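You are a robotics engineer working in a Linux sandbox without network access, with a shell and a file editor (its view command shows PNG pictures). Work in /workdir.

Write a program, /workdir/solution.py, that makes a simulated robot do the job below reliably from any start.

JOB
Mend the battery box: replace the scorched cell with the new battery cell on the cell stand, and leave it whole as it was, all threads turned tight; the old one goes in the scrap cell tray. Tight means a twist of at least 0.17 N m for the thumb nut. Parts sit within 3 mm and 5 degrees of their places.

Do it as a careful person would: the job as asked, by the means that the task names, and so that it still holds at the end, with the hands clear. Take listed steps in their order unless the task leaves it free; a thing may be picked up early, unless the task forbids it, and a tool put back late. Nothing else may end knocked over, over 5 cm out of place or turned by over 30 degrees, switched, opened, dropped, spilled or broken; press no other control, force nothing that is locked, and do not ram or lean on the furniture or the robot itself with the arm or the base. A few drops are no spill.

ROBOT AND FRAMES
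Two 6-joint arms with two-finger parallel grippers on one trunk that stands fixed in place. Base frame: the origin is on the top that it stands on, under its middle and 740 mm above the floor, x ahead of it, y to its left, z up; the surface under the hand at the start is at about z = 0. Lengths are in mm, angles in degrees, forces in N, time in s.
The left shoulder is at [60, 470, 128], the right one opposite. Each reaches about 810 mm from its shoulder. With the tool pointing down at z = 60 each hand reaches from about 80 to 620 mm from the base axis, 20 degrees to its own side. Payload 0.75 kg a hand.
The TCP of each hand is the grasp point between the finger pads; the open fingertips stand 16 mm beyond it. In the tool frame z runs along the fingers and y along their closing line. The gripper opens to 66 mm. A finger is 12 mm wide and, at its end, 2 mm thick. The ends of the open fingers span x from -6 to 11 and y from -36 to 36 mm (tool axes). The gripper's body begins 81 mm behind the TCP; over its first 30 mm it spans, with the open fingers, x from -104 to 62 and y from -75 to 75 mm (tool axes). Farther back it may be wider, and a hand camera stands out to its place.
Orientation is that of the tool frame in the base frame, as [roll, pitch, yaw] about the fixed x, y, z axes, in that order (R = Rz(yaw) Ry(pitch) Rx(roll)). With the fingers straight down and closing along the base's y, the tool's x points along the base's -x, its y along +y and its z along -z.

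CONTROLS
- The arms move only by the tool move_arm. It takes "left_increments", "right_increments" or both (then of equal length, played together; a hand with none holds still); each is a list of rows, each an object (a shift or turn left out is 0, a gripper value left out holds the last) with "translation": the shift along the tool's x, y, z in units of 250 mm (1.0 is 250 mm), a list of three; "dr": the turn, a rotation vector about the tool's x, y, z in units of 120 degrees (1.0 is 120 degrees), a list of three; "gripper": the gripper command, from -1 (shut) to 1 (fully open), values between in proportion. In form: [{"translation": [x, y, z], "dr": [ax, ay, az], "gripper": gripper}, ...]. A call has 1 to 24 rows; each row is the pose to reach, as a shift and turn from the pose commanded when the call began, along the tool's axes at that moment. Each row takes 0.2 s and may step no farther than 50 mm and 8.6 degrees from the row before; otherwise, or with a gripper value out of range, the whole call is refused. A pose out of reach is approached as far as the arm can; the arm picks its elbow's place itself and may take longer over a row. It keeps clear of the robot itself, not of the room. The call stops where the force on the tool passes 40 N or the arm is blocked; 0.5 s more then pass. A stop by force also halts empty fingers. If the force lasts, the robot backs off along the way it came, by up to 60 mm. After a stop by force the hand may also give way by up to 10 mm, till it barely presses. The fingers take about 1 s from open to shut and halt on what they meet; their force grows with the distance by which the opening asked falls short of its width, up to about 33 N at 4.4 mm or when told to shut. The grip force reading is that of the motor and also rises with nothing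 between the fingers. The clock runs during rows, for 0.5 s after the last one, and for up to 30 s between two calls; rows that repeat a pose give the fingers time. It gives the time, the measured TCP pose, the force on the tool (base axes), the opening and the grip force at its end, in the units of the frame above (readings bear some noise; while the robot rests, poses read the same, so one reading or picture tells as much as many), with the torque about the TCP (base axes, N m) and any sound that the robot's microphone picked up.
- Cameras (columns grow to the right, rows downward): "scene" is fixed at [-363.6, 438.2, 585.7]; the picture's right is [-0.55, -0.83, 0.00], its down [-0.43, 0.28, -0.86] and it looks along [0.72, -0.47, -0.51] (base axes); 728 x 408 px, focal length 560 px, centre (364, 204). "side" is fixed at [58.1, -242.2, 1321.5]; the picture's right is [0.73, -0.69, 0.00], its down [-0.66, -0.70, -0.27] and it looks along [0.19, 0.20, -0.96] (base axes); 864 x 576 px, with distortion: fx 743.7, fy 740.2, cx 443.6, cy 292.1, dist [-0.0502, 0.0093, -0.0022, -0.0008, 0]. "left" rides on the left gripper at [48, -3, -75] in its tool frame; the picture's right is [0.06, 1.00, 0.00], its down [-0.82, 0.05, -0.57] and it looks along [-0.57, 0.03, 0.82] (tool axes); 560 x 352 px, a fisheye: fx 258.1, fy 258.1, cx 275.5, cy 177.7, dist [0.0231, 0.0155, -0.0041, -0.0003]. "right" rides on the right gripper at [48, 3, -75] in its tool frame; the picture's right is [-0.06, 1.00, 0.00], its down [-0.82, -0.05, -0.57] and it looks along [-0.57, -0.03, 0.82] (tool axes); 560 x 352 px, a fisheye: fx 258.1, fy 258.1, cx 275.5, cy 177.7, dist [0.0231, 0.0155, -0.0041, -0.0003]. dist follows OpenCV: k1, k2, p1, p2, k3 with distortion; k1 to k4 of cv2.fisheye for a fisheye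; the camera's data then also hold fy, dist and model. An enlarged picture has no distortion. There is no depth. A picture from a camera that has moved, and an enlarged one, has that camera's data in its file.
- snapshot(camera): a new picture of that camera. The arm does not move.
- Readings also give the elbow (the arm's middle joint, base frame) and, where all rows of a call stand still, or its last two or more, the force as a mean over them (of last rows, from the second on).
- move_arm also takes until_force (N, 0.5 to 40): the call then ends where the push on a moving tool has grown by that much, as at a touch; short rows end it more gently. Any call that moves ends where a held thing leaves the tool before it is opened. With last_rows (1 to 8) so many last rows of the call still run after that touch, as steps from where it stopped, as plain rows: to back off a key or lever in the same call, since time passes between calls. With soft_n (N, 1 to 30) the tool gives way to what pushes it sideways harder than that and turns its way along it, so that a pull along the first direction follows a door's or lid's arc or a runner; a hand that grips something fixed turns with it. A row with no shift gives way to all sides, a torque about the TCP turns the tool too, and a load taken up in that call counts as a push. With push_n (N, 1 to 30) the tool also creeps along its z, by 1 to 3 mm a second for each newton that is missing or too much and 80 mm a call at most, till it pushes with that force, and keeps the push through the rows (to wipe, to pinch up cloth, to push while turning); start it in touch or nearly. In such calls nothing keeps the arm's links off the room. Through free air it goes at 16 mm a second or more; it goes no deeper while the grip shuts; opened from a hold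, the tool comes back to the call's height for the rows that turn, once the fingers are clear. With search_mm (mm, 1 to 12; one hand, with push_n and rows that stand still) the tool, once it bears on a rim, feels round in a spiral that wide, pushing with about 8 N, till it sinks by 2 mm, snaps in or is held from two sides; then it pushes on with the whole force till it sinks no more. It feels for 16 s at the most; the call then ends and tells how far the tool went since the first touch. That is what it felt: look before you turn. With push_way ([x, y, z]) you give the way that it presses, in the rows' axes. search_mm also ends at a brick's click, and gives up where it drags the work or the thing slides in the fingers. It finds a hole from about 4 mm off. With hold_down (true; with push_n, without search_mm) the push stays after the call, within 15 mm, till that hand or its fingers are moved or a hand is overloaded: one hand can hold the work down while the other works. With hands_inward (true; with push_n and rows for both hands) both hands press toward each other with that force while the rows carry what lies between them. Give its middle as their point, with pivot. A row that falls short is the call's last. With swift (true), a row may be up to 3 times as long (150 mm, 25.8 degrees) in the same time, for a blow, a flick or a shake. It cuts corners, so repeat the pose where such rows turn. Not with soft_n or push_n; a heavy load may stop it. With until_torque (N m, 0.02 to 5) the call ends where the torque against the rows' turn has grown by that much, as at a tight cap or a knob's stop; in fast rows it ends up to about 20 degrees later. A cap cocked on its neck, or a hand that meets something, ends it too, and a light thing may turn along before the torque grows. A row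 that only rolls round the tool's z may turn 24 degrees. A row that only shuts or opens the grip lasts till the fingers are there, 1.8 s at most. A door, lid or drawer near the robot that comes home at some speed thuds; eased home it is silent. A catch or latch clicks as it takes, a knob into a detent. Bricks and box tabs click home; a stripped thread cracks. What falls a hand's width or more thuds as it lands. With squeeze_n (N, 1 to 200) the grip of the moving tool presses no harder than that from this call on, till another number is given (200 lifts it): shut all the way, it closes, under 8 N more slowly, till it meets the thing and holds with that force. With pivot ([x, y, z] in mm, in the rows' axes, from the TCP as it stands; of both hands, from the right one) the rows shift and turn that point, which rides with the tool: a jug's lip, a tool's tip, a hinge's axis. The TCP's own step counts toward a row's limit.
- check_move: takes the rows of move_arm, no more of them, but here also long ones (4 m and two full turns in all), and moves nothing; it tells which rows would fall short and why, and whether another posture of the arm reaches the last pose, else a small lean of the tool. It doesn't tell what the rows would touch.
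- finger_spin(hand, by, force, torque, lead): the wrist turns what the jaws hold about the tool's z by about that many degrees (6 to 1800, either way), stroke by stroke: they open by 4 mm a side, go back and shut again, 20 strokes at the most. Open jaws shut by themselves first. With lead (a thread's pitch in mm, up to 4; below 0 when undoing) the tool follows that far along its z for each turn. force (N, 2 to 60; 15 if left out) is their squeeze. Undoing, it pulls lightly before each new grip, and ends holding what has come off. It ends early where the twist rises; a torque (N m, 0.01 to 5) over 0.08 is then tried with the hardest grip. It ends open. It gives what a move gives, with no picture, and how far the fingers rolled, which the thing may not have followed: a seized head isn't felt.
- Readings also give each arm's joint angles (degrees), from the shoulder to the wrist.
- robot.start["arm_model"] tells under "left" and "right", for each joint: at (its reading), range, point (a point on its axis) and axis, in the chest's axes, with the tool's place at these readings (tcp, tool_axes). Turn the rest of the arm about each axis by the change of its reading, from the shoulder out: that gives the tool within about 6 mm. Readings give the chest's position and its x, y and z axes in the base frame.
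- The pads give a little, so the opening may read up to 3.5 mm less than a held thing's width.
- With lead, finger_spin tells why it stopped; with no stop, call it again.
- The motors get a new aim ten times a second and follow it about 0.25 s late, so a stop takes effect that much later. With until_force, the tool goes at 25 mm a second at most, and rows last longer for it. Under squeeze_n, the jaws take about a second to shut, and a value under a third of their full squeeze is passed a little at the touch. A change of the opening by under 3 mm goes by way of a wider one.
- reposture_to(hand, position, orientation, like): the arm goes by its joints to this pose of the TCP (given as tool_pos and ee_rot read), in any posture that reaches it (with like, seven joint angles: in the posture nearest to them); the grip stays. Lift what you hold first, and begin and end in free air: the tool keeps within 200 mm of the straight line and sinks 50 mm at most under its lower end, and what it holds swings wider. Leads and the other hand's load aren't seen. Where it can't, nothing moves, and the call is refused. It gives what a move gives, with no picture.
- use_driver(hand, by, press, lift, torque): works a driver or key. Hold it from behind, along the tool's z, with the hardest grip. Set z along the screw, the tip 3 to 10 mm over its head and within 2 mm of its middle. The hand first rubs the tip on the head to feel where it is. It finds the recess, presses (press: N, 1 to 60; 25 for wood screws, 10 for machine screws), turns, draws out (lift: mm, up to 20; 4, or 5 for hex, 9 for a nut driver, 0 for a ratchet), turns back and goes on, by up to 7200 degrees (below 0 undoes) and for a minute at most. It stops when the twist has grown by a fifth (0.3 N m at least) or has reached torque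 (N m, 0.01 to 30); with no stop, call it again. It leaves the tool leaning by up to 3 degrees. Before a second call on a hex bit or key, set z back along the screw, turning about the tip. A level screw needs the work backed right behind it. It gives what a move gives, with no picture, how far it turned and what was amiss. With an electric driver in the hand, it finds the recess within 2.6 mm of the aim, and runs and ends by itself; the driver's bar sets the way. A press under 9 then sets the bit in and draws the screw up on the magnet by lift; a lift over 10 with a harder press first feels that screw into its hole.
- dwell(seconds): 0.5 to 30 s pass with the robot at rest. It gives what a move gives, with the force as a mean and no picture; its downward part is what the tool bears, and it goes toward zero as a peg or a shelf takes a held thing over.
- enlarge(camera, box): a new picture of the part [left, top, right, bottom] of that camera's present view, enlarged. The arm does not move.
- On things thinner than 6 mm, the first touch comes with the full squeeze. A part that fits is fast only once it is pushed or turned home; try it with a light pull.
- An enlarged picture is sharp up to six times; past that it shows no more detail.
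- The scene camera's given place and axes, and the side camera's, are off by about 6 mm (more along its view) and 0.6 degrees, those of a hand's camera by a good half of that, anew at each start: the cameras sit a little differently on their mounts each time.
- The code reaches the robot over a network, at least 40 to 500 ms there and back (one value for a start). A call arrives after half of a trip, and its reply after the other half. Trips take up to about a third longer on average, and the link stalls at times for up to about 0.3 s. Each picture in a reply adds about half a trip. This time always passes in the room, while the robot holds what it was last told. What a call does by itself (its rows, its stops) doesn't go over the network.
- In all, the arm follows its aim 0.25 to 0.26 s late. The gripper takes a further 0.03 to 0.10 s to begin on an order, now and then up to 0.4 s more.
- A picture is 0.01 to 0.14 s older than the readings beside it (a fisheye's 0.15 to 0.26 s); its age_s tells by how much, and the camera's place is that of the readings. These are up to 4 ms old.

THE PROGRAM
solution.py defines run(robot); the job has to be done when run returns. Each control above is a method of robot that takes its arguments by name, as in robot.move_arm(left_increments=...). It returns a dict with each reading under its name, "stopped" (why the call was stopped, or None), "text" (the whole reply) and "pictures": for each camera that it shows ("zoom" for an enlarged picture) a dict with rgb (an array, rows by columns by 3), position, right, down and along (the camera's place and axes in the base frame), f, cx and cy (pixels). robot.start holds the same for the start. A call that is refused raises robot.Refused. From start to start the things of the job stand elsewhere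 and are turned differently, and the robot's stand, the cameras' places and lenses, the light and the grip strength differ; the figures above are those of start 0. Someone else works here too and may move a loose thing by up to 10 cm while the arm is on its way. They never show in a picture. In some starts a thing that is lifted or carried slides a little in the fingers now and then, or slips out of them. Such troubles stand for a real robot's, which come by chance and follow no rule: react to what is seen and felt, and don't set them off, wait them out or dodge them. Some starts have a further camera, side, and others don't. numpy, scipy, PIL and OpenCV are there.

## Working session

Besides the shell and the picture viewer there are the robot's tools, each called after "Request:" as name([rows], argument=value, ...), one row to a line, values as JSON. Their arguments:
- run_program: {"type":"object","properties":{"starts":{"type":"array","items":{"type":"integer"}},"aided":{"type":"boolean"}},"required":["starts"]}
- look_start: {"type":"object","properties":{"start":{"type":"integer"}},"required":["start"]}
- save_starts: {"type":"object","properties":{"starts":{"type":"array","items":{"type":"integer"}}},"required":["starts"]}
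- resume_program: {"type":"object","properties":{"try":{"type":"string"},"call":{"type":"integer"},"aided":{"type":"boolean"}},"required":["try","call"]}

Start 0 reads:
t: 0.0
left_tool_pos: [267.3, 111.0, 290.4]
left_ee_rot: [178.9, -0.6, 179.7]
left_wrist_force: [0.4, -1.3, -0.6]
left_moment: [-0.04, 0.0, -0.03]
left_grip_width: 66.1
left_finger_force: 0.0
left_joint angles: [60.0, 14.3, 0.0, 59.1, 0.0, 107.9, 59.7]
left_elbow: [126.0, 355.9, 403.9]
right_tool_pos: [314.6, -158.7, 242.8]
right_ee_rot: [-179.1, -0.8, -179.6]
right_wrist_force: [0.4, 0.3, -0.4]
right_moment: [0.02, 0.0, 0.06]
right_grip_width: 66.1
right_finger_force: 0.1
right_joint angles: [50.7, 9.4, 0.0, 75.2, 0.1, 96.6, 50.3]
right_elbow: [128.0, -387.0, 413.9]
chest position: [0.1, 0.0, 128.0]
chest axes: [[1.0, 0.0004, 0.0], [-0.0004, 1.0, 0.0], [0.0, 0.0, 1.0]]
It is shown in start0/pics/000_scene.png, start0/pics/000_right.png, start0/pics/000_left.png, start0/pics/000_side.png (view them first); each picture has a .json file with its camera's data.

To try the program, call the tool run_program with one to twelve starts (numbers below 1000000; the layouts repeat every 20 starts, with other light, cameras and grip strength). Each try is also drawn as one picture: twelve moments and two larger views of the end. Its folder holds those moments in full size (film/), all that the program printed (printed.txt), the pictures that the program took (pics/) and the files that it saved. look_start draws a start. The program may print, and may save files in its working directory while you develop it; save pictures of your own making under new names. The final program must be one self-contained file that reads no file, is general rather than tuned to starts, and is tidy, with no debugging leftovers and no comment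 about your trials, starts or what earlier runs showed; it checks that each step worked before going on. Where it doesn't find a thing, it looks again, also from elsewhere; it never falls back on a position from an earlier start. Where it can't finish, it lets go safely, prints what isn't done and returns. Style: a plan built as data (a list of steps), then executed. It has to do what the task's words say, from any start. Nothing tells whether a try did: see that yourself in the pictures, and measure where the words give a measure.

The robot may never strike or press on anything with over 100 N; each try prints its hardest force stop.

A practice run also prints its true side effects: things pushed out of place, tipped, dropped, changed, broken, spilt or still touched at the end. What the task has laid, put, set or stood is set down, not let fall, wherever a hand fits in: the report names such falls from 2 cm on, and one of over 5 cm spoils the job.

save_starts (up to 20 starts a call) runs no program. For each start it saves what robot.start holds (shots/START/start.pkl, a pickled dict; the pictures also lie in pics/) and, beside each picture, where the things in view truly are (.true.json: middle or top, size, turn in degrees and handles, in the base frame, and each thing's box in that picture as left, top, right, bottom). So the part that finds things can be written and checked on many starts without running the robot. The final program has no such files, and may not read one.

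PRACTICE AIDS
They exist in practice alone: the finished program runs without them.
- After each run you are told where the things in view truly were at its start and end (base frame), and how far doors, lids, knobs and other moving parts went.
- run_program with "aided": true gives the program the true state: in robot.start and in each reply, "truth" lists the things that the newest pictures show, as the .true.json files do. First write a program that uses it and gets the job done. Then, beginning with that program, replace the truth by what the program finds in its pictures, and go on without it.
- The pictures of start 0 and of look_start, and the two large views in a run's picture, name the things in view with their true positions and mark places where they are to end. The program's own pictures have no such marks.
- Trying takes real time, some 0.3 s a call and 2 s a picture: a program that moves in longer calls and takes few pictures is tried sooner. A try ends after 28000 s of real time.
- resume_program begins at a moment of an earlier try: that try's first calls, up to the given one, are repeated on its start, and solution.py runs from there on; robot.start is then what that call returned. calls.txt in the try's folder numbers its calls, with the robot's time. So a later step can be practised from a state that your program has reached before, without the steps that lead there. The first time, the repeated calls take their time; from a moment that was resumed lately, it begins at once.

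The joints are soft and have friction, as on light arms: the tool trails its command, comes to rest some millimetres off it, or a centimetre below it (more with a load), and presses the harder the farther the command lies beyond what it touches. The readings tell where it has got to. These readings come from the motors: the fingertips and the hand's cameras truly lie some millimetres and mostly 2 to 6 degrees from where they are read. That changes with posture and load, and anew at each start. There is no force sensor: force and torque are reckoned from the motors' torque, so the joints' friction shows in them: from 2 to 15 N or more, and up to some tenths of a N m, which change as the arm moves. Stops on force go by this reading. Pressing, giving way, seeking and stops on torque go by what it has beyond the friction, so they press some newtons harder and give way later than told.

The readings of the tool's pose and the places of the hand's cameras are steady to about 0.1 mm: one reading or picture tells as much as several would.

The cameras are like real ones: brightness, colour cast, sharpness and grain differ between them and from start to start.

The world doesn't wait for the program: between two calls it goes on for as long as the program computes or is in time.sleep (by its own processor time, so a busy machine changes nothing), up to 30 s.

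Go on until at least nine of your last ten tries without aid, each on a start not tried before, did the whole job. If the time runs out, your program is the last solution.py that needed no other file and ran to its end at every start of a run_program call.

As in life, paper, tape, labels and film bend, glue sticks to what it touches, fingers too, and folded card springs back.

```bash
cd /workdir; ls -laR . | head -50; cat start0/pics/*.json; nproc; free -g; python3 -c "import cv2, scipy, numpy; print(cv2.__version__, scipy.__version__, numpy.__version__)"; pip list 2>/dev/null | head -80
```

```text
.:
total 16
drwxr-xr-x  4 agent agent 4096 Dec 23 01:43 .
drwxr-xr-x 22 root  root  4096 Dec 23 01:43 ..
drwxr-xr-x  2 agent agent 4096 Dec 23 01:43 pics
drwxr-xr-x  3 agent agent 4096 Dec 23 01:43 start0

./pics:
total 8
drwxr-xr-x 2 agent agent 4096 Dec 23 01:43 .
drwxr-xr-x 4 agent agent 4096 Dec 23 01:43 ..

./start0:
total 12
drwxr-xr-x 3 agent agent 4096 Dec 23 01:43 .
drwxr-xr-x 4 agent agent 4096 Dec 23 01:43 ..
drwxr-xr-x 2 agent agent 4096 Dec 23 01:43 pics

./start0/pics:
total 1608
drwxr-xr-x 2 agent agent   4096 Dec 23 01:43 .
drwxr-xr-x 3 agent agent   4096 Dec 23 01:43 ..
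-rw-r--r-- 1 agent agent    271 Jan  1  1970 000_left.json
-rw-r--r-- 1 agent agent 262989 Jan  1  1970 000_left.png
-rw-r--r-- 1 agent agent    274 Jan  1  1970 000_right.json
-rw-r--r-- 1 agent agent 281041 Jan  1  1970 000_right.png
-rw-r--r-- 1 agent agent    197 Jan  1  1970 000_scene.json
-rw-r--r-- 1 agent agent 475669 Jan  1  1970 000_scene.png
-rw-r--r-- 1 agent agent    275 Jan  1  1970 000_side.json
-rw-r--r-- 1 agent agent 591686 Jan  1  1970 000_side.png
{"position": [219.6, 107.0, 365.2], "right": [-0.0554, 0.9982, 0.0208], "down": [0.8235, 0.0339, 0.5662], "along": [0.5646, 0.0485, -0.824], "f": 258.1, "cx": 275.5, "cy": 177.7, "fy": 258.1, "dist": [0.0231, 0.0155, -0.0041, -0.0003], "model": "fisheye", "age_s": 0.191}{"position": [268.0, -154.6, 318.4], "right": [0.0523, 0.9986, -0.0152], "down": [0.8254, -0.0347, 0.5635], "along": [0.5622, -0.0421, -0.826], "f": 258.1, "cx": 275.5, "cy": 177.7, "fy": 258.1, "dist": [0.0231, 0.0155, -0.0041, -0.0003], "model": "fisheye", "age_s": 0.215}{"position": [-363.6, 438.2, 585.7], "right": [-0.5519, -0.8339, 0.0], "down": [-0.4257, 0.2817, -0.8599], "along": [0.7171, -0.4745, -0.5105], "f": 560.5, "cx": 364.0, "cy": 204.0, "age_s": 0.067}{"position": [58.1, -242.2, 1321.5], "right": [0.7258, -0.6879, 0.0], "down": [-0.6617, -0.6982, -0.2734], "along": [0.188, 0.1984, -0.9619], "f": 743.7, "cx": 443.6, "cy": 292.1, "fy": 740.2, "dist": [-0.0502, 0.0093, -0.0022, -0.0008, 0], "model": "radial", "age_s": 0.072}2
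               total        used        free      shared  buff/cache   available
Mem:               3           0           3           0           0           3
Swap:              0           0           0
4.12.0 1.16.1 2.3.5
```

View /workdir/start0/pics/000_scene.png

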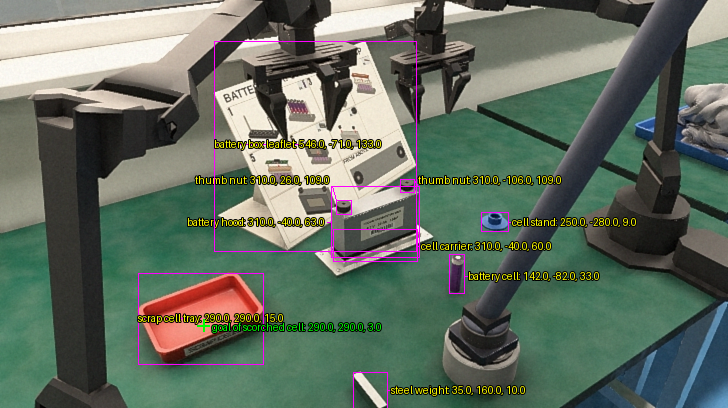

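View /workdir/start0/pics/000_right.png

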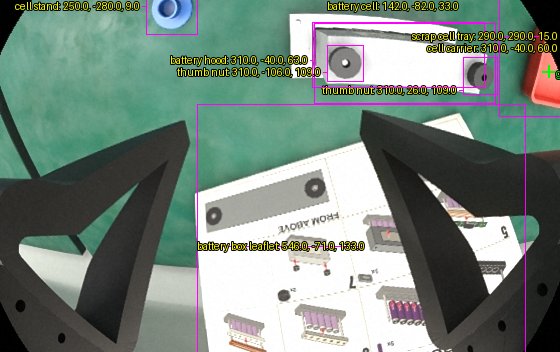

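View /workdir/start0/pics/000_left.png

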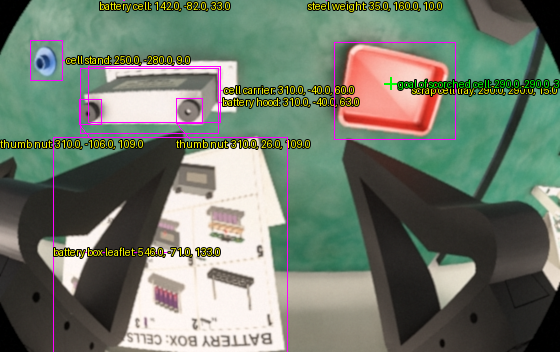

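View /workdir/start0/pics/000_side.png

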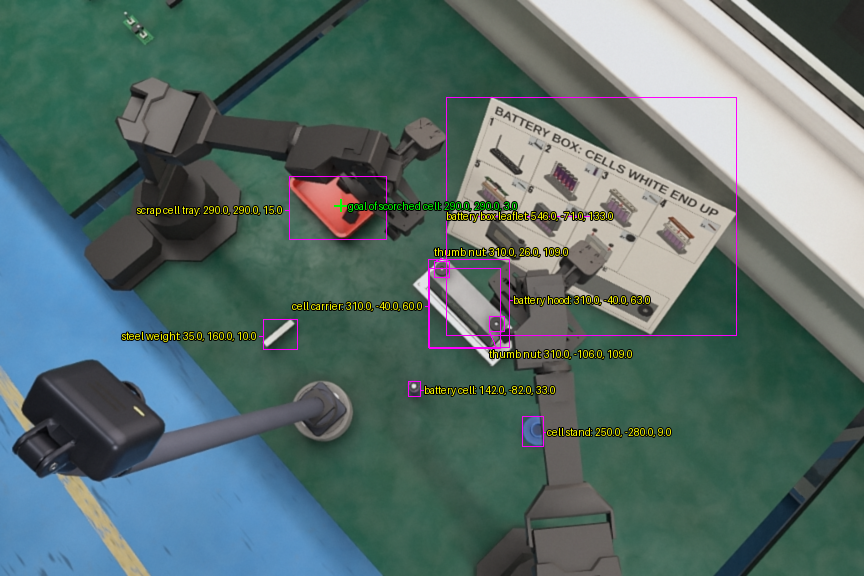

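Request:
save_starts(starts=[0,1,2,3,4,5,6,7,8,9,10,11,12,13,14,15,16,17,18,19])

```text
shots/0: start.pkl, pics/000_scene.true.json, pics/000_right.true.json, pics/000_left.true.json, pics/000_side.true.json
shots/1: start.pkl, pics/000_scene.true.json, pics/000_right.true.json, pics/000_left.true.json, pics/000_side.true.json
shots/2: start.pkl, pics/000_scene.true.json, pics/000_right.true.json, pics/000_left.true.json, pics/000_side.true.json
shots/3: start.pkl, pics/000_scene.true.json, pics/000_right.true.json, pics/000_left.true.json, pics/000_side.true.json
shots/4: start.pkl, pics/000_scene.true.json, pics/000_right.true.json, pics/000_left.true.json, pics/000_side.true.json
shots/5: start.pkl, pics/000_scene.true.json, pics/000_right.true.json, pics/000_left.true.json, pics/000_side.true.json
shots/6: start.pkl, pics/000_scene.true.json, pics/000_right.true.json, pics/000_left.true.json, pics/000_side.true.json
shots/7: start.pkl, pics/000_scene.true.json, pics/000_right.true.json, pics/000_left.true.json, pics/000_side.true.json
shots/8: start.pkl, pics/000_scene.true.json, pics/000_right.true.json, pics/000_left.true.json, pics/000_side.true.json
shots/9: start.pkl, pics/000_scene.true.json, pics/000_right.true.json, pics/000_left.true.json, pics/000_side.true.json
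shots/10: start.pkl, pics/000_scene.true.json, pics/000_right.true.json, pics/000_left.true.json, pics/000_side.true.json
shots/11: start.pkl, pics/000_scene.true.json, pics/000_right.true.json, pics/000_left.true.json, pics/000_side.true.json
shots/12: start.pkl, pics/000_scene.true.json, pics/000_right.true.json, pics/000_left.true.json, pics/000_side.true.json
shots/13: start.pkl, pics/000_scene.true.json, pics/000_right.true.json, pics/000_left.true.json, pics/000_side.true.json
shots/14: start.pkl, pics/000_scene.true.json, pics/000_right.true.json, pics/000_left.true.json, pics/000_side.true.json
shots/15: start.pkl, pics/000_scene.true.json, pics/000_right.true.json, pics/000_left.true.json, pics/000_side.true.json
shots/16: start.pkl, pics/000_scene.true.json, pics/000_right.true.json, pics/000_left.true.json, pics/000_side.true.json
shots/17: start.pkl, pics/000_scene.true.json, pics/000_right.true.json, pics/000_left.true.json, pics/000_side.true.json
shots/18: start.pkl, pics/000_scene.true.json, pics/000_right.true.json, pics/000_left.true.json, pics/000_side.true.json
shots/19: start.pkl, pics/000_scene.true.json, pics/000_right.true.json, pics/000_left.true.json, pics/000_side.true.json
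```

```bash
cd /workdir; ls shots/0/pics shots/1/pics; cat shots/0/pics/000_scene.true.json; echo; cat shots/1/pics/000_side.true.json; python3 -c "
import pickle
d=pickle.load(open('shots/0/start.pkl','rb'))
for k,v in d.items():
    if k=='pictures':
        for c,p in v.items(): print(c,{a:(b if a!='rgb' else b.shape) for a,b in p.items()})
    else: print(k,':',v)
"
```

```text
shots/0/pics:
000_left.json
000_left.png
000_left.true.json
000_right.json
000_right.png
000_right.true.json
000_scene.json
000_scene.png
000_scene.true.json
000_side.json
000_side.png
000_side.true.json

shots/1/pics:
000_left.json
000_left.png
000_left.true.json
000_right.json
000_right.png
000_right.true.json
000_scene.json
000_scene.png
000_scene.true.json
000_side.json
000_side.png
000_side.true.json
{"time_s": 0.0, "things": [{"name": "battery cell", "centre": [142.0, -82.0, 33.0], "size": [18.0, 18.0, 65.0], "yaw": 170.0, "tilt": 0, "foot_top_z": [0.0, 65.0], "box": [449, 254, 464, 293]}, {"name": "battery hood", "centre": [310.0, -40.0, 63.0], "size": [156.0, 40.0, 77.0], "yaw": -90.0, "tilt": 0, "foot_top_z": [24.0, 101.0], "box": [331, 186, 419, 257]}, {"name": "thumb nut", "centre": [310.0, 26.0, 109.0], "size": [24.0, 24.0, 15.0], "yaw": -90.0, "tilt": 0, "foot_top_z": [101.0, 116.0], "box": [336, 200, 351, 214]}, {"name": "thumb nut", "centre": [310.0, -106.0, 109.0], "size": [24.0, 24.0, 15.0], "yaw": -90.0, "tilt": 0, "foot_top_z": [101.0, 116.0], "box": [400, 179, 414, 192]}, {"name": "scrap cell tray", "top": [290.0, 290.0, 3.0], "size": [134.0, 94.0], "yaw": -90.0}, {"name": "cell carrier", "centre": [310.0, -40.0, 60.0], "size": [156.0, 40.0, 103.0], "yaw": -90.0, "tilt": 0, "foot_top_z": [8.0, 111.0], "box": [333, 229, 417, 261]}, {"name": "cell stand", "centre": [250.0,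 -280.0, 9.0], "size": [52.0, 52.0, 18.0], "yaw": -90.0, "tilt": 0, "foot_top_z": [0.0, 18.0], "box": [481, 212, 508, 231]}, {"name": "battery box leaflet", "centre": [546.0, -71.0, 133.0], "size": [420.0, 193.0, 265.0], "yaw": -71.0, "tilt": 0, "foot_top_z": [0.0, 265.0], "box": [214, 41, 416, 251]}, {"name": "scrap cell tray", "centre": [290.0, 290.0, 15.0], "size": [150.0, 110.0, 30.0], "yaw": -90.0, "tilt": 0, "foot_top_z": [0.0, 30.0], "box": [138, 273, 263, 364]}, {"name": "steel weight", "centre": [35.0, 160.0, 10.0], "size": [12.0, 64.0, 20.0], "yaw": -92.0, "tilt": 0, "foot_top_z": [0.0, 20.0], "box": [353, 372, 387, 408]}]}
{"time_s": 0.0, "things": [{"name": "battery cell", "centre": [180.0, -132.0, 33.0], "size": [18.0, 18.0, 65.0], "yaw": -143.0, "tilt": 0, "foot_top_z": [0.0, 65.0], "box": [468, 265, 482, 312]}, {"name": "battery hood", "centre": [260.0, -40.0, 63.0], "size": [156.0, 40.0, 77.0], "yaw": -90.0, "tilt": 0, "foot_top_z": [24.0, 101.0], "box": [375, 241, 432, 336]}, {"name": "thumb nut", "centre": [260.0, 26.0, 109.0], "size": [24.0, 24.0, 15.0], "yaw": -90.0, "tilt": 0, "foot_top_z": [101.0, 116.0], "box": [382, 257, 404, 273]}, {"name": "thumb nut", "centre": [260.0, -106.0, 109.0], "size": [24.0, 24.0, 15.0], "yaw": -90.0, "tilt": 0, "foot_top_z": [101.0, 116.0], "box": [406, 231, 424, 246]}, {"name": "scrap cell tray", "top": [240.0, 290.0, 3.0], "size": [134.0, 94.0], "yaw": -90.0}, {"name": "battery box leaflet", "centre": [496.0, 84.0, 133.0], "size": [420.0, 193.0, 265.0], "yaw": -86.0, "tilt": 0, "foot_top_z": [0.0, 265.0], "box": [-3, 118, 317, 449]}, {"name": "cell carrier", "centre": [260.0, -40.0, 60.0], "size": [156.0, 40.0, 103.0], "yaw": -90.0, "tilt": 0, "foot_top_z": [8.0, 111.0], "box": [376, 296, 432, 342]}, {"name": "scrap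 cell tray", "centre": [240.0, 290.0, 15.0], "size": [150.0, 110.0, 30.0], "yaw": -90.0, "tilt": 0, "foot_top_z": [0.0, 30.0], "box": [256, 392, 428, 517]}, {"name": "cell stand", "centre": [200.0, -280.0, 9.0], "size": [52.0, 52.0, 18.0], "yaw": -90.0, "tilt": 0, "foot_top_z": [0.0, 18.0], "box": [458, 266, 485, 284]}, {"name": "steel weight", "centre": [-15.0, 160.0, 10.0], "size": [12.0, 64.0, 20.0], "yaw": -92.0, "tilt": 0, "foot_top_z": [0.0, 20.0], "box": [598, 397, 665, 423]}]}stopped : None
text : t: 0.0
left_tool_pos: [267.3, 111.0, 290.4]
left_ee_rot: [178.9, -0.6, 179.7]
left_wrist_force: [0.4, -1.3, -0.6]
left_moment: [-0.04, 0.0, -0.03]
left_grip_width: 66.1
left_finger_force: 0.0
left_joint angles: [60.0, 14.3, 0.0, 59.1, 0.0, 107.9, 59.7]
left_elbow: [126.0, 355.9, 403.9]
right_tool_pos: [314.6, -158.7, 242.8]
right_ee_rot: [-179.1, -0.8, -179.6]
right_wrist_force: [0.4, 0.3, -0.4]
right_moment: [0.02, 0.0, 0.06]
right_grip_width: 66.1
right_finger_force: 0.1
right_joint angles: [50.7, 9.4, 0.0, 75.2, 0.1, 96.6, 50.3]
right_elbow: [128.0, -387.0, 413.9]
chest position: [0.1, 0.0, 128.0]
chest axes: [[1.0, 0.0004, 0.0], [-0.0004, 1.0, 0.0], [0.0, 0.0, 1.0]]
t : 0.0
left_tool_pos : [267.3, 111.0, 290.4]
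left_ee_rot : [178.9, -0.6, 179.7]
left_wrist_force : [0.4, -1.3, -0.6]
left_moment : [-0.04, 0.0, -0.03]
left_grip_width : 66.1
left_finger_force : 0.0
left_joint angles : [60.0, 14.3, 0.0, 59.1, 0.0, 107.9, 59.7]
left_elbow : [126.0, 355.9, 403.9]
right_tool_pos : [314.6, -158.7, 242.8]
right_ee_rot : [-179.1, -0.8, -179.6]
right_wrist_force : [0.4, 0.3, -0.4]
right_moment : [0.02, 0.0, 0.06]
right_grip_width : 66.1
right_finger_force : 0.1
right_joint angles : [50.7, 9.4, 0.0, 75.2, 0.1, 96.6, 50.3]
right_elbow : [128.0, -387.0, 413.9]
chest position : [0.1, 0.0, 128.0]
chest axes : [[1.0, 0.0004, 0.0], [-0.0004, 1.0, 0.0], [0.0, 0.0, 1.0]]
scene {'position': array([-363.6,  438.2,  585.7]), 'right': array([-0.5519, -0.8339,  0.    ]), 'down': array([-0.4257,  0.2817, -0.8599]), 'along': array([ 0.7171, -0.4745, -0.5105]), 'f': 560.5, 'cx': 364.0, 'cy': 204.0, 'age_s': 0.067, 'rgb': (408, 728, 3)}
right {'position': array([ 268. , -154.6,  318.4]), 'right': array([ 0.0523,  0.9986, -0.0152]), 'down': array([ 0.8254, -0.0347,  0.5635]), 'along': array([ 0.5622, -0.0421, -0.826 ]), 'f': 258.1, 'cx': 275.5, 'cy': 177.7, 'fy': 258.1, 'dist': array([ 0.0231,  0.0155, -0.0041, -0.0003]), 'model': 'fisheye', 'age_s': 0.215, 'rgb': (352, 560, 3)}
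left {'position': array([219.6, 107. , 365.2]), 'right': array([-0.0554,  0.9982,  0.0208]), 'down': array([0.8235, 0.0339, 0.5662]), 'along': array([ 0.5646,  0.0485, -0.824 ]), 'f': 258.1, 'cx': 275.5, 'cy': 177.7, 'fy': 258.1, 'dist': array([ 0.0231,  0.0155, -0.0041, -0.0003]), 'model': 'fisheye', 'age_s': 0.191, 'rgb': (352, 560, 3)}
side {'position': array([  58.1, -242.2, 1321.5]), 'right': array([ 0.7258, -0.6879,  0.    ]), 'down': array([-0.6617, -0.6982, -0.2734]), 'along': array([ 0.188 ,  0.1984, -0.9619]), 'f': 743.7, 'cx': 443.6, 'cy': 292.1, 'fy': 740.2, 'dist': array([-0.0502,  0.0093, -0.0022, -0.0008,  0.    ]), 'model': 'radial', 'age_s': 0.072, 'rgb': (576, 864, 3)}
arm_model : {'left': {'at': [60.01, 14.27, 0.0, 59.05, 0.03, 107.94, 59.67], 'range': [[-175.0, 175.0], [-104.0, 70.0], [0.0, 0.0], [2.0, 178.0], [-175.0, 175.0], [-105.0, 126.0], [-175.0, 175.0]], 'point': [[60.0, 470.0, -48.0], [60.0, 470.0, 0.0], [60.0, 470.0, 0.0], [125.8, 356.0, 276.1], [221.6, 190.0, 333.5], [269.5, 107.1, 362.2], [268.3, 109.0, 257.5]], 'axis': [[0.0, 0.0, -1.0], [0.8661, 0.4999, 0.0], [0.0, 0.0, 0.0], [0.8661, 0.4999, 0.0], [-0.4788, 0.8297, -0.287], [0.8662, 0.4997, -0.0005], [0.0115, -0.0188, 0.9998]], 'slides': [False, False, False, False, False, False, False], 'tcp': [267.3, 110.8, 162.5], 'tool_axes': [[-0.9999, 0.0052, 0.0108], [0.0054, 0.9998, 0.0187], [-0.0107, 0.0188, -0.9998]]}, 'right': {'at': [50.66, 9.4, 0.0, 75.24, 0.07, 96.6, 50.27], 'range': [[-175.0, 175.0], [-104.0, 70.0], [0.0, 0.0], [2.0, 178.0], [-175.0, 175.0], [-105.0, 126.0], [-175.0, 175.0]], 'point': [[60.0, -470.0, -48.0], [60.0, -470.0, 0.0], [60.0, -470.0, 0.0], [128.3, -386.7, 286.3], [254.5, -232.7, 305.0], [317.6, -155.7, 314.3], [316.1, -157.3, 209.6]], 'axis': [[0.0, 0.0, 1.0], [-0.7734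, 0.6339, 0.0], [0.0, 0.0, 0.0], [-0.7734, 0.6339, 0.0], [0.6311, 0.7701, 0.0934], [-0.7735, 0.6338, 0.0013], [-0.0147, -0.0159, -0.9998]], 'slides': [False, False, False, False, False, False, False], 'tcp': [314.8, -158.8, 114.6], 'tool_axes': [[-0.9999, -0.0061, 0.014], [-0.0063, 0.9999, -0.0158], [-0.0139, -0.0159, -0.9998]]}}
```

```bash
cd /workdir; cat > tab.py <<'E'
import json,glob,pickle
for s in range(20):
    T={}
    for c in ['scene','side','left','right']:
        try: d=json.load(open(f'shots/{s}/pics/000_{c}.true.json'))
        except: continue
        for t in d['things']:
            if 'centre' in t: T[(t['name'],tuple(t['centre']))]=(t['size'],t['yaw'],t.get('tilt'))
    st=pickle.load(open(f'shots/{s}/start.pkl','rb'))
    print(s, list(st['pictures']), st['left_tool_pos'],st['right_tool_pos'],st['chest position'],st['chest axes'][0], st['pictures']['scene']['position'],st['pictures']['scene']['f'])
    for k in sorted(T): print('   ',k,T[k])
E
python3 tab.py
```

```text
0 ['scene', 'right', 'left', 'side'] [267.3, 111.0, 290.4] [314.6, -158.7, 242.8] [0.1, 0.0, 128.0] [1.0, 0.0004, 0.0] [-363.6  438.2  585.7] 560.5
    ('battery box leaflet', (546.0, -71.0, 133.0)) ([420.0, 193.0, 265.0], -71.0, 0)
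    ('battery cell', (142.0, -82.0, 33.0)) ([18.0, 18.0, 65.0], 170.0, 0)
    ('battery hood', (310.0, -40.0, 63.0)) ([156.0, 40.0, 77.0], -90.0, 0)
    ('cell carrier', (310.0, -40.0, 60.0)) ([156.0, 40.0, 103.0], -90.0, 0)
    ('cell stand', (250.0, -280.0, 9.0)) ([52.0, 52.0, 18.0], -90.0, 0)
    ('scrap cell tray', (290.0, 290.0, 15.0)) ([150.0, 110.0, 30.0], -90.0, 0)
    ('steel weight', (35.0, 160.0, 10.0)) ([12.0, 64.0, 20.0], -92.0, 0)
    ('thumb nut', (310.0, -106.0, 109.0)) ([24.0, 24.0, 15.0], -90.0, 0)
    ('thumb nut', (310.0, 26.0, 109.0)) ([24.0, 24.0, 15.0], -90.0, 0)
1 ['scene', 'right', 'left', 'side'] [340.9, 93.4, 241.2] [325.6, -135.6, 276.7] [-0.1, -0.0, 128.1] [1.0, 0.0, 0.0] [ -53.4 -401.9  683.2] 514.9
    ('battery box leaflet', (496.0, 84.0, 133.0)) ([420.0, 193.0, 265.0], -86.0, 0)
    ('battery cell', (180.0, -132.0, 33.0)) ([18.0, 18.0, 65.0], -143.0, 0)
    ('battery hood', (260.0, -40.0, 63.0)) ([156.0, 40.0, 77.0], -90.0, 0)
    ('cell carrier', (260.0, -40.0, 60.0)) ([156.0, 40.0, 103.0], -90.0, 0)
    ('cell stand', (200.0, -280.0, 9.0)) ([52.0, 52.0, 18.0], -90.0, 0)
    ('scrap cell tray', (240.0, 290.0, 15.0)) ([150.0, 110.0, 30.0], -90.0, 0)
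    ('steel weight', (-15.0, 160.0, 10.0)) ([12.0, 64.0, 20.0], -92.0, 0)
    ('thumb nut', (260.0, -106.0, 109.0)) ([24.0, 24.0, 15.0], -90.0, 0)
    ('thumb nut', (260.0, 26.0, 109.0)) ([24.0, 24.0, 15.0], -90.0, 0)
2 ['scene', 'right', 'left', 'side'] [316.2, 158.1, 242.8] [344.4, -70.8, 240.8] [-0.1, -0.0, 127.9] [1.0, 0.0, 0.0] [-321.7  765.8 1003.5] 560.5
    ('battery box leaflet', (499.0, -125.0, 133.0)) ([420.0, 193.0, 265.0], -84.0, 0)
    ('battery cell', (178.0, -207.0, 33.0)) ([18.0, 18.0, 65.0], -66.0, 0)
    ('battery hood', (310.0, 10.0, 63.0)) ([156.0, 40.0, 77.0], -90.0, 0)
    ('cell carrier', (310.0, 10.0, 60.0)) ([156.0, 40.0, 103.0], -90.0, 0)
    ('cell stand', (250.0, -230.0, 9.0)) ([52.0, 52.0, 18.0], -90.0, 0)
    ('scrap cell tray', (290.0, 340.0, 15.0)) ([150.0, 110.0, 30.0], -90.0, 0)
    ('steel weight', (35.0, 210.0, 10.0)) ([12.0, 64.0, 20.0], -92.0, 0)
    ('thumb nut', (310.0, -56.0, 109.0)) ([24.0, 24.0, 15.0], -90.0, 0)
    ('thumb nut', (310.0, 76.0, 109.0)) ([24.0, 24.0, 15.0], -90.0, 0)
3 ['scene', 'right', 'left', 'side'] [320.8, 148.7, 242.6] [324.2, -139.1, 242.8] [0.1, -0.0, 128.0] [1.0, 0.0, 0.0] [ -99.2 -473.4  661.9] 560.5
    ('battery box leaflet', (447.0, 42.0, 133.0)) ([420.0, 193.0, 265.0], -73.0, 0)
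    ('battery cell', (268.0, -173.0, 33.0)) ([18.0, 18.0, 65.0], 84.0, 0)
    ('battery hood', (210.0, -40.0, 63.0)) ([156.0, 40.0, 77.0], -90.0, 0)
    ('cell carrier', (210.0, -40.0, 60.0)) ([156.0, 40.0, 103.0], -90.0, 0)
    ('cell stand', (150.0, -280.0, 9.0)) ([52.0, 52.0, 18.0], -90.0, 0)
    ('scrap cell tray', (190.0, 290.0, 15.0)) ([150.0, 110.0, 30.0], -90.0, 0)
    ('steel weight', (-65.0, 160.0, 10.0)) ([12.0, 64.0, 20.0], -92.0, 0)
    ('thumb nut', (210.0, -106.0, 109.0)) ([24.0, 24.0, 15.0], -90.0, 0)
    ('thumb nut', (210.0, 26.0, 109.0)) ([24.0, 24.0, 15.0], -90.0, 0)
4 ['scene', 'right', 'left', 'side'] [396.6, 470.0, 300.4] [337.2, -320.0, 307.7] [0.1, 0.1, 128.0] [1.0, 0.0, 0.0] [-402.3 -457.9  707.7] 560.5
    ('battery box leaflet', (382.0, -170.0, 133.0)) ([420.0, 193.0, 265.0], -91.0, 0)
    ('battery cell', (227.0, -236.0, 33.0)) ([18.0, 18.0, 65.0], -121.0, 0)
    ('battery hood', (160.0, -90.0, 63.0)) ([156.0, 40.0, 77.0], -90.0, 0)
    ('cell carrier', (160.0, -90.0, 60.0)) ([156.0, 40.0, 103.0], -90.0, 0)
    ('cell stand', (100.0, -330.0, 9.0)) ([52.0, 52.0, 18.0], -90.0, 0)
    ('thumb nut', (160.0, -156.0, 109.0)) ([24.0, 24.0, 15.0], -90.0, 0)
    ('thumb nut', (160.0, -24.0, 109.0)) ([24.0, 24.0, 15.0], -90.0, 0)
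5 ['scene', 'right', 'left', 'side'] [287.5, 19.9, 240.3] [332.9, -252.8, 243.6] [-0.0, 0.1, 128.0] [1.0, 0.0, 0.0] [-423.  -317.5  696.5] 560.5
    ('battery box leaflet', (417.0, -230.0, 133.0)) ([420.0, 193.0, 265.0], -110.0, 0)
    ('battery cell', (115.0, -69.0, 33.0)) ([18.0, 18.0, 65.0], -177.0, 0)
    ('battery hood', (210.0, -90.0, 63.0)) ([156.0, 40.0, 77.0], -90.0, 0)
    ('cell carrier', (210.0, -90.0, 60.0)) ([156.0, 40.0, 103.0], -90.0, 0)
    ('cell stand', (150.0, -330.0, 9.0)) ([52.0, 52.0, 18.0], -90.0, 0)
    ('scrap cell tray', (190.0, 240.0, 15.0)) ([150.0, 110.0, 30.0], -90.0, 0)
    ('steel weight', (-65.0, 110.0, 10.0)) ([12.0, 64.0, 20.0], -92.0, 0)
    ('thumb nut', (210.0, -156.0, 109.0)) ([24.0, 24.0, 15.0], -90.0, 0)
    ('thumb nut', (210.0, -24.0, 109.0)) ([24.0, 24.0, 15.0], -90.0, 0)
6 ['scene', 'right', 'left', 'side'] [287.0, 21.3, 240.3] [277.7, -219.2, 314.1] [-0.1, -0.1, 128.1] [1.0, 0.0, 0.0] [-495.9 -691.9  740.8] 560.5
    ('battery box leaflet', (502.0, 18.0, 133.0)) ([420.0, 193.0, 265.0], -96.0, 0)
    ('battery cell', (219.0, -232.0, 33.0)) ([18.0, 18.0, 65.0], 147.0, 0)
    ('battery hood', (210.0, -90.0, 63.0)) ([156.0, 40.0, 77.0], -90.0, 0)
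    ('cell carrier', (210.0, -90.0, 60.0)) ([156.0, 40.0, 103.0], -90.0, 0)
    ('cell stand', (150.0, -330.0, 9.0)) ([52.0, 52.0, 18.0], -90.0, 0)
    ('scrap cell tray', (190.0, 240.0, 15.0)) ([150.0, 110.0, 30.0], -90.0, 0)
    ('steel weight', (-65.0, 110.0, 10.0)) ([12.0, 64.0, 20.0], -92.0, 0)
    ('thumb nut', (210.0, -156.0, 109.0)) ([24.0, 24.0, 15.0], -90.0, 0)
    ('thumb nut', (210.0, -24.0, 109.0)) ([24.0, 24.0, 15.0], -90.0, 0)
7 ['scene', 'right', 'left', 'side'] [395.9, 469.6, 265.5] [300.9, -352.4, 272.4] [-0.0, -0.1, 128.0] [1.0, 0.0, 0.0] [-100.8 -723.4 1177.3] 560.5
    ('battery box leaflet', (360.0, -179.0, 133.0)) ([420.0, 193.0, 265.0], -74.0, 0)
    ('battery cell', (53.0, -131.0, 33.0)) ([18.0, 18.0, 65.0], 78.0, 0)
    ('battery hood', (160.0, -90.0, 63.0)) ([156.0, 40.0, 77.0], -90.0, 0)
    ('cell carrier', (160.0, -90.0, 60.0)) ([156.0, 40.0, 103.0], -90.0, 0)
    ('cell stand', (100.0, -330.0, 9.0)) ([52.0, 52.0, 18.0], -90.0, 0)
    ('fan yoke', (305.0, 845.0, 56.0)) ([160.0, 26.0, 111.0], -90.0, 0)
    ('scrap cell tray', (140.0, 240.0, 15.0)) ([150.0, 110.0, 30.0], -90.0, 0)
    ('thumb nut', (160.0, -156.0, 109.0)) ([24.0, 24.0, 15.0], -90.0, 0)
    ('thumb nut', (160.0, -24.0, 109.0)) ([24.0, 24.0, 15.0], -90.0, 0)
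8 ['scene', 'right', 'left', 'side'] [341.9, 86.9, 241.4] [395.6, -468.8, 233.8] [-0.1, 0.1, 128.0] [1.0, 0.0, 0.0] [-574.6  754.9  919.1] 560.5
    ('battery box leaflet', (373.0, -171.0, 133.0)) ([420.0, 193.0, 265.0], -92.0, 0)
    ('battery cell', (233.0, -103.0, 33.0)) ([18.0, 18.0, 65.0], 39.0, 0)
    ('battery hood', (110.0, -40.0, 63.0)) ([156.0, 40.0, 77.0], -90.0, 0)
    ('cell carrier', (110.0, -40.0, 60.0)) ([156.0, 40.0, 103.0], -90.0, 0)
    ('scrap cell tray', (90.0, 290.0, 15.0)) ([150.0, 110.0, 30.0], -90.0, 0)
    ('thumb nut', (110.0, -106.0, 109.0)) ([24.0, 24.0, 15.0], -90.0, 0)
    ('thumb nut', (110.0, 26.0, 109.0)) ([24.0, 24.0, 15.0], -90.0, 0)
9 ['scene', 'right', 'left', 'side'] [395.7, 472.1, 269.8] [321.4, -267.2, 276.3] [-0.0, -0.2, 127.9] [1.0, 0.0004, 0.0] [-243.5 -442.3  730.5] 560.5
    ('battery box leaflet', (506.0, -58.0, 133.0)) ([420.0, 193.0, 265.0], -96.0, 0)
    ('battery cell', (335.0, -53.0, 33.0)) ([18.0, 18.0, 65.0], 150.0, 0)
    ('battery hood', (210.0, -90.0, 63.0)) ([156.0, 40.0, 77.0], -90.0, 0)
    ('cell carrier', (210.0, -90.0, 60.0)) ([156.0, 40.0, 103.0], -90.0, 0)
    ('cell stand', (150.0, -330.0, 9.0)) ([52.0, 52.0, 18.0], -90.0, 0)
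    ('fan yoke', (355.0, 845.0, 56.0)) ([160.0, 26.0, 111.0], -90.0, 0)
    ('scrap cell tray', (190.0, 240.0, 15.0)) ([150.0, 110.0, 30.0], -90.0, 0)
    ('thumb nut', (210.0, -156.0, 109.0)) ([24.0, 24.0, 15.0], -90.0, 0)
    ('thumb nut', (210.0, -24.0, 109.0)) ([24.0, 24.0, 15.0], -90.0, 0)
10 ['scene', 'right', 'left', 'side'] [337.4, 103.9, 241.3] [323.1, -140.5, 242.5] [-0.0, 0.0, 128.0] [1.0, 0.0, 0.0] [-219.5 -524.6  629.5] 554.1
    ('battery box leaflet', (477.0, -81.0, 133.0)) ([420.0, 193.0, 265.0], -92.0, 0)
    ('battery cell', (155.0, -224.0, 33.0)) ([18.0, 18.0, 65.0], 30.0, 0)
    ('battery hood', (210.0, -40.0, 63.0)) ([156.0, 40.0, 77.0], -90.0, 0)
    ('cell carrier', (210.0, -40.0, 60.0)) ([156.0, 40.0, 103.0], -90.0, 0)
    ('cell stand', (150.0, -280.0, 9.0)) ([52.0, 52.0, 18.0], -90.0, 0)
    ('scrap cell tray', (190.0, 290.0, 15.0)) ([150.0, 110.0, 30.0], -90.0, 0)
    ('thumb nut', (210.0, -106.0, 109.0)) ([24.0, 24.0, 15.0], -90.0, 0)
    ('thumb nut', (210.0, 26.0, 109.0)) ([24.0, 24.0, 15.0], -90.0, 0)
11 ['scene', 'right', 'left', 'side'] [348.6, 55.3, 240.8] [296.6, -295.7, 306.6] [-0.2, 0.1, 127.9] [1.0, 0.0004, 0.0] [-228.6  450.   760.8] 458.1
    ('battery box leaflet', (395.0, -146.0, 133.0)) ([420.0, 193.0, 265.0], -85.0, 0)
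    ('battery cell', (78.0, -137.0, 33.0)) ([18.0, 18.0, 65.0], -86.0, 0)
    ('battery hood', (210.0, -90.0, 63.0)) ([156.0, 40.0, 77.0], -90.0, 0)
    ('cell carrier', (210.0, -90.0, 60.0)) ([156.0, 40.0, 103.0], -90.0, 0)
    ('cell stand', (150.0, -330.0, 9.0)) ([52.0, 52.0, 18.0], -90.0, 0)
    ('scrap cell tray', (190.0, 240.0, 15.0)) ([150.0, 110.0, 30.0], -90.0, 0)
    ('thumb nut', (210.0, -156.0, 109.0)) ([24.0, 24.0, 15.0], -90.0, 0)
    ('thumb nut', (210.0, -24.0, 109.0)) ([24.0, 24.0, 15.0], -90.0, 0)
12 ['scene', 'right', 'left', 'side'] [277.9, 78.4, 270.5] [299.8, -186.4, 242.8] [-0.1, -0.1, 127.8] [1.0, 0.0, 0.0] [672.9 322.5 879.8] 516.4
    ('battery box leaflet', (541.0, -213.0, 133.0)) ([420.0, 193.0, 265.0], -72.0, 0)
    ('battery cell', (339.0, -268.0, 33.0)) ([18.0, 18.0, 65.0], -19.0, 0)
    ('battery hood', (310.0, -90.0, 63.0)) ([156.0, 40.0, 77.0], -90.0, 0)
    ('cell carrier', (310.0, -90.0, 60.0)) ([156.0, 40.0, 103.0], -90.0, 0)
    ('cell stand', (250.0, -330.0, 9.0)) ([52.0, 52.0, 18.0], -90.0, 0)
    ('scrap cell tray', (290.0, 240.0, 15.0)) ([150.0, 110.0, 30.0], -90.0, 0)
    ('steel weight', (35.0, 110.0, 10.0)) ([12.0, 64.0, 20.0], -92.0, 0)
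    ('thumb nut', (310.0, -156.0, 109.0)) ([24.0, 24.0, 15.0], -90.0, 0)
    ('thumb nut', (310.0, -24.0, 109.0)) ([24.0, 24.0, 15.0], -90.0, 0)
13 ['scene', 'right', 'left', 'side'] [348.8, 54.2, 240.7] [332.7, -311.2, 288.7] [0.1, -0.1, 128.1] [1.0, 0.0, 0.0] [-166.6 -400.3  824.6] 560.5
    ('battery box leaflet', (448.0, -5.0, 133.0)) ([420.0, 193.0, 265.0], -103.0, 0)
    ('battery cell', (88.0, -163.0, 33.0)) ([18.0, 18.0, 65.0], 5.0, 0)
    ('battery hood', (210.0, -90.0, 63.0)) ([156.0, 40.0, 77.0], -90.0, 0)
    ('cell carrier', (210.0, -90.0, 60.0)) ([156.0, 40.0, 103.0], -90.0, 0)
    ('cell stand', (150.0, -330.0, 9.0)) ([52.0, 52.0, 18.0], -90.0, 0)
    ('scrap cell tray', (190.0, 240.0, 15.0)) ([150.0, 110.0, 30.0], -90.0, 0)
    ('thumb nut', (210.0, -156.0, 109.0)) ([24.0, 24.0, 15.0], -90.0, 0)
    ('thumb nut', (210.0, -24.0, 109.0)) ([24.0, 24.0, 15.0], -90.0, 0)
14 ['scene', 'right', 'left', 'side'] [339.4, 97.6, 241.0] [304.9, -180.3, 294.0] [-0.1, 0.0, 127.9] [1.0, 0.0, 0.0] [-306.2 -404.4  747.7] 560.5
    ('battery box leaflet', (449.0, -86.0, 133.0)) ([420.0, 193.0, 265.0], -90.0, 0)
    ('battery cell', (289.0, -27.0, 33.0)) ([18.0, 18.0, 65.0], -6.0, 0)
    ('battery hood', (160.0, -40.0, 63.0)) ([156.0, 40.0, 77.0], -90.0, 0)
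    ('cell carrier', (160.0, -40.0, 60.0)) ([156.0, 40.0, 103.0], -90.0, 0)
    ('cell stand', (100.0, -280.0, 9.0)) ([52.0, 52.0, 18.0], -90.0, 0)
    ('scrap cell tray', (140.0, 290.0, 15.0)) ([150.0, 110.0, 30.0], -90.0, 0)
    ('thumb nut', (160.0, -106.0, 109.0)) ([24.0, 24.0, 15.0], -90.0, 0)
    ('thumb nut', (160.0, 26.0, 109.0)) ([24.0, 24.0, 15.0], -90.0, 0)
15 ['scene', 'right', 'left', 'side'] [320.1, 150.3, 242.6] [325.6, -134.5, 242.1] [0.1, -0.0, 128.0] [1.0, 0.0004, 0.0] [-519.9  619.9  871.9] 560.5
    ('battery box leaflet', (548.0, -35.0, 133.0)) ([420.0, 193.0, 265.0], -74.0, 0)
    ('battery cell', (133.0, -38.0, 33.0)) ([18.0, 18.0, 65.0], -88.0, 0)
    ('battery hood', (310.0, -40.0, 63.0)) ([156.0, 40.0, 77.0], -90.0, 0)
    ('cell carrier', (310.0, -40.0, 60.0)) ([156.0, 40.0, 103.0], -90.0, 0)
    ('cell stand', (250.0, -280.0, 9.0)) ([52.0, 52.0, 18.0], -90.0, 0)
    ('scrap cell tray', (290.0, 290.0, 15.0)) ([150.0, 110.0, 30.0], -90.0, 0)
    ('steel weight', (35.0, 160.0, 10.0)) ([12.0, 64.0, 20.0], -92.0, 0)
    ('thumb nut', (310.0, -106.0, 109.0)) ([24.0, 24.0, 15.0], -90.0, 0)
    ('thumb nut', (310.0, 26.0, 109.0)) ([24.0, 24.0, 15.0], -90.0, 0)
16 ['scene', 'right', 'left', 'side'] [287.3, 19.8, 240.7] [319.2, -269.9, 243.8] [-0.2, 0.0, 127.9] [1.0, 0.0, 0.0] [-201.8 -422.5  761.7] 560.5
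    ('battery box leaflet', (430.0, -155.0, 133.0)) ([420.0, 193.0, 265.0], -107.0, 0)
    ('battery cell', (57.0, -166.0, 33.0)) ([18.0, 18.0, 65.0], 122.0, 0)
    ('battery hood', (210.0, -90.0, 63.0)) ([156.0, 40.0, 77.0], -90.0, 0)
    ('cell carrier', (210.0, -90.0, 60.0)) ([156.0, 40.0, 103.0], -90.0, 0)
    ('cell stand', (150.0, -330.0, 9.0)) ([52.0, 52.0, 18.0], -90.0, 0)
    ('scrap cell tray', (190.0, 240.0, 15.0)) ([150.0, 110.0, 30.0], -90.0, 0)
    ('steel weight', (-65.0, 110.0, 10.0)) ([12.0, 64.0, 20.0], -92.0, 0)
    ('thumb nut', (210.0, -156.0, 109.0)) ([24.0, 24.0, 15.0], -90.0, 0)
    ('thumb nut', (210.0, -24.0, 109.0)) ([24.0, 24.0, 15.0], -90.0, 0)
17 ['scene', 'right', 'left', 'side'] [287.7, 19.4, 241.0] [332.8, -252.7, 243.8] [0.0, 0.0, 128.1] [1.0, 0.0, 0.0] [-229.6 -427.   744.9] 560.5
    ('battery box leaflet', (409.0, -169.0, 133.0)) ([420.0, 193.0, 265.0], -103.0, 0)
    ('battery cell', (55.0, -125.0, 33.0)) ([18.0, 18.0, 65.0], -149.0, 0)
    ('battery hood', (210.0, -90.0, 63.0)) ([156.0, 40.0, 77.0], -90.0, 0)
    ('cell carrier', (210.0, -90.0, 60.0)) ([156.0, 40.0, 103.0], -90.0, 0)
    ('cell stand', (150.0, -330.0, 9.0)) ([52.0, 52.0, 18.0], -90.0, 0)
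    ('scrap cell tray', (190.0, 240.0, 15.0)) ([150.0, 110.0, 30.0], -90.0, 0)
    ('steel weight', (-65.0, 110.0, 10.0)) ([12.0, 64.0, 20.0], -92.0, 0)
    ('thumb nut', (210.0, -156.0, 109.0)) ([24.0, 24.0, 15.0], -90.0, 0)
    ('thumb nut', (210.0, -24.0, 109.0)) ([24.0, 24.0, 15.0], -90.0, 0)
18 ['scene', 'right', 'left', 'side'] [333.0, 118.0, 241.4] [319.9, -150.4, 266.4] [0.1, -0.1, 127.9] [1.0, 0.0, 0.0] [-128.2 -395.4  722.4] 560.5
    ('battery box leaflet', (501.0, 65.0, 133.0)) ([420.0, 193.0, 265.0], -85.0, 0)
    ('battery cell', (180.0, -148.0, 33.0)) ([18.0, 18.0, 65.0], 8.0, 0)
    ('battery hood', (210.0, 10.0, 63.0)) ([156.0, 40.0, 77.0], -90.0, 0)
    ('cell carrier', (210.0, 10.0, 60.0)) ([156.0, 40.0, 103.0], -90.0, 0)
    ('cell stand', (150.0, -230.0, 9.0)) ([52.0, 52.0, 18.0], -90.0, 0)
    ('scrap cell tray', (309.0, 50.0, 15.0)) ([150.0, 110.0, 30.0], -94.0, 0)
    ('thumb nut', (210.0, -56.0, 109.0)) ([24.0, 24.0, 15.0], -90.0, 0)
    ('thumb nut', (210.0, 76.0, 109.0)) ([24.0, 24.0, 15.0], -90.0, 0)
19 ['scene', 'right', 'left', 'side'] [342.4, 84.6, 241.3] [340.9, -241.0, 243.0] [-0.2, -0.2, 127.9] [1.0, 0.0, 0.0] [ 710.  -493.8  683. ] 532.2
    ('battery box leaflet', (590.0, 22.0, 133.0)) ([420.0, 193.0, 265.0], -82.0, 0)
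    ('battery cell', (180.0, -323.0, 33.0)) ([18.0, 18.0, 65.0], 27.0, 0)
    ('battery hood', (310.0, -90.0, 63.0)) ([156.0, 40.0, 77.0], -90.0, 0)
    ('cell carrier', (310.0, -90.0, 60.0)) ([156.0, 40.0, 103.0], -90.0, 0)
    ('cell stand', (250.0, -330.0, 9.0)) ([52.0, 52.0, 18.0], -90.0, 0)
    ('scrap cell tray', (290.0, 240.0, 15.0)) ([150.0, 110.0, 30.0], -90.0, 0)
    ('steel weight', (35.0, 110.0, 10.0)) ([12.0, 64.0, 20.0], -92.0, 0)
    ('thumb nut', (310.0, -156.0, 109.0)) ([24.0, 24.0, 15.0], -90.0, 0)
    ('thumb nut', (310.0, -24.0, 109.0)) ([24.0, 24.0, 15.0], -90.0, 0)
```

```bash
cd /workdir; mkdir -p v; python3 -c "
import cv2,numpy as np,pickle
for k in range(0,20,4):
    ims=[pickle.load(open(f'shots/{s}/start.pkl','rb'))['pictures']['scene']['rgb'] for s in range(k,k+4)]
    print([i.shape for i in ims])
    ims=[cv2.resize(i,(728,408)) for i in ims]
    cv2.imwrite(f'v/sc{k}.png',np.vstack([np.hstack(ims[:2]),np.hstack(ims[2:])])[:,:,::-1])
"
```

```text
[(408, 728, 3), (408, 728, 3), (408, 728, 3), (408, 728, 3)]
[(408, 728, 3), (408, 728, 3), (408, 728, 3), (408, 728, 3)]
[(408, 728, 3), (408, 728, 3), (408, 728, 3), (408, 728, 3)]
[(408, 728, 3), (408, 728, 3), (408, 728, 3), (408, 728, 3)]
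[(408, 728, 3), (408, 728, 3), (408, 728, 3), (408, 728, 3)]
```

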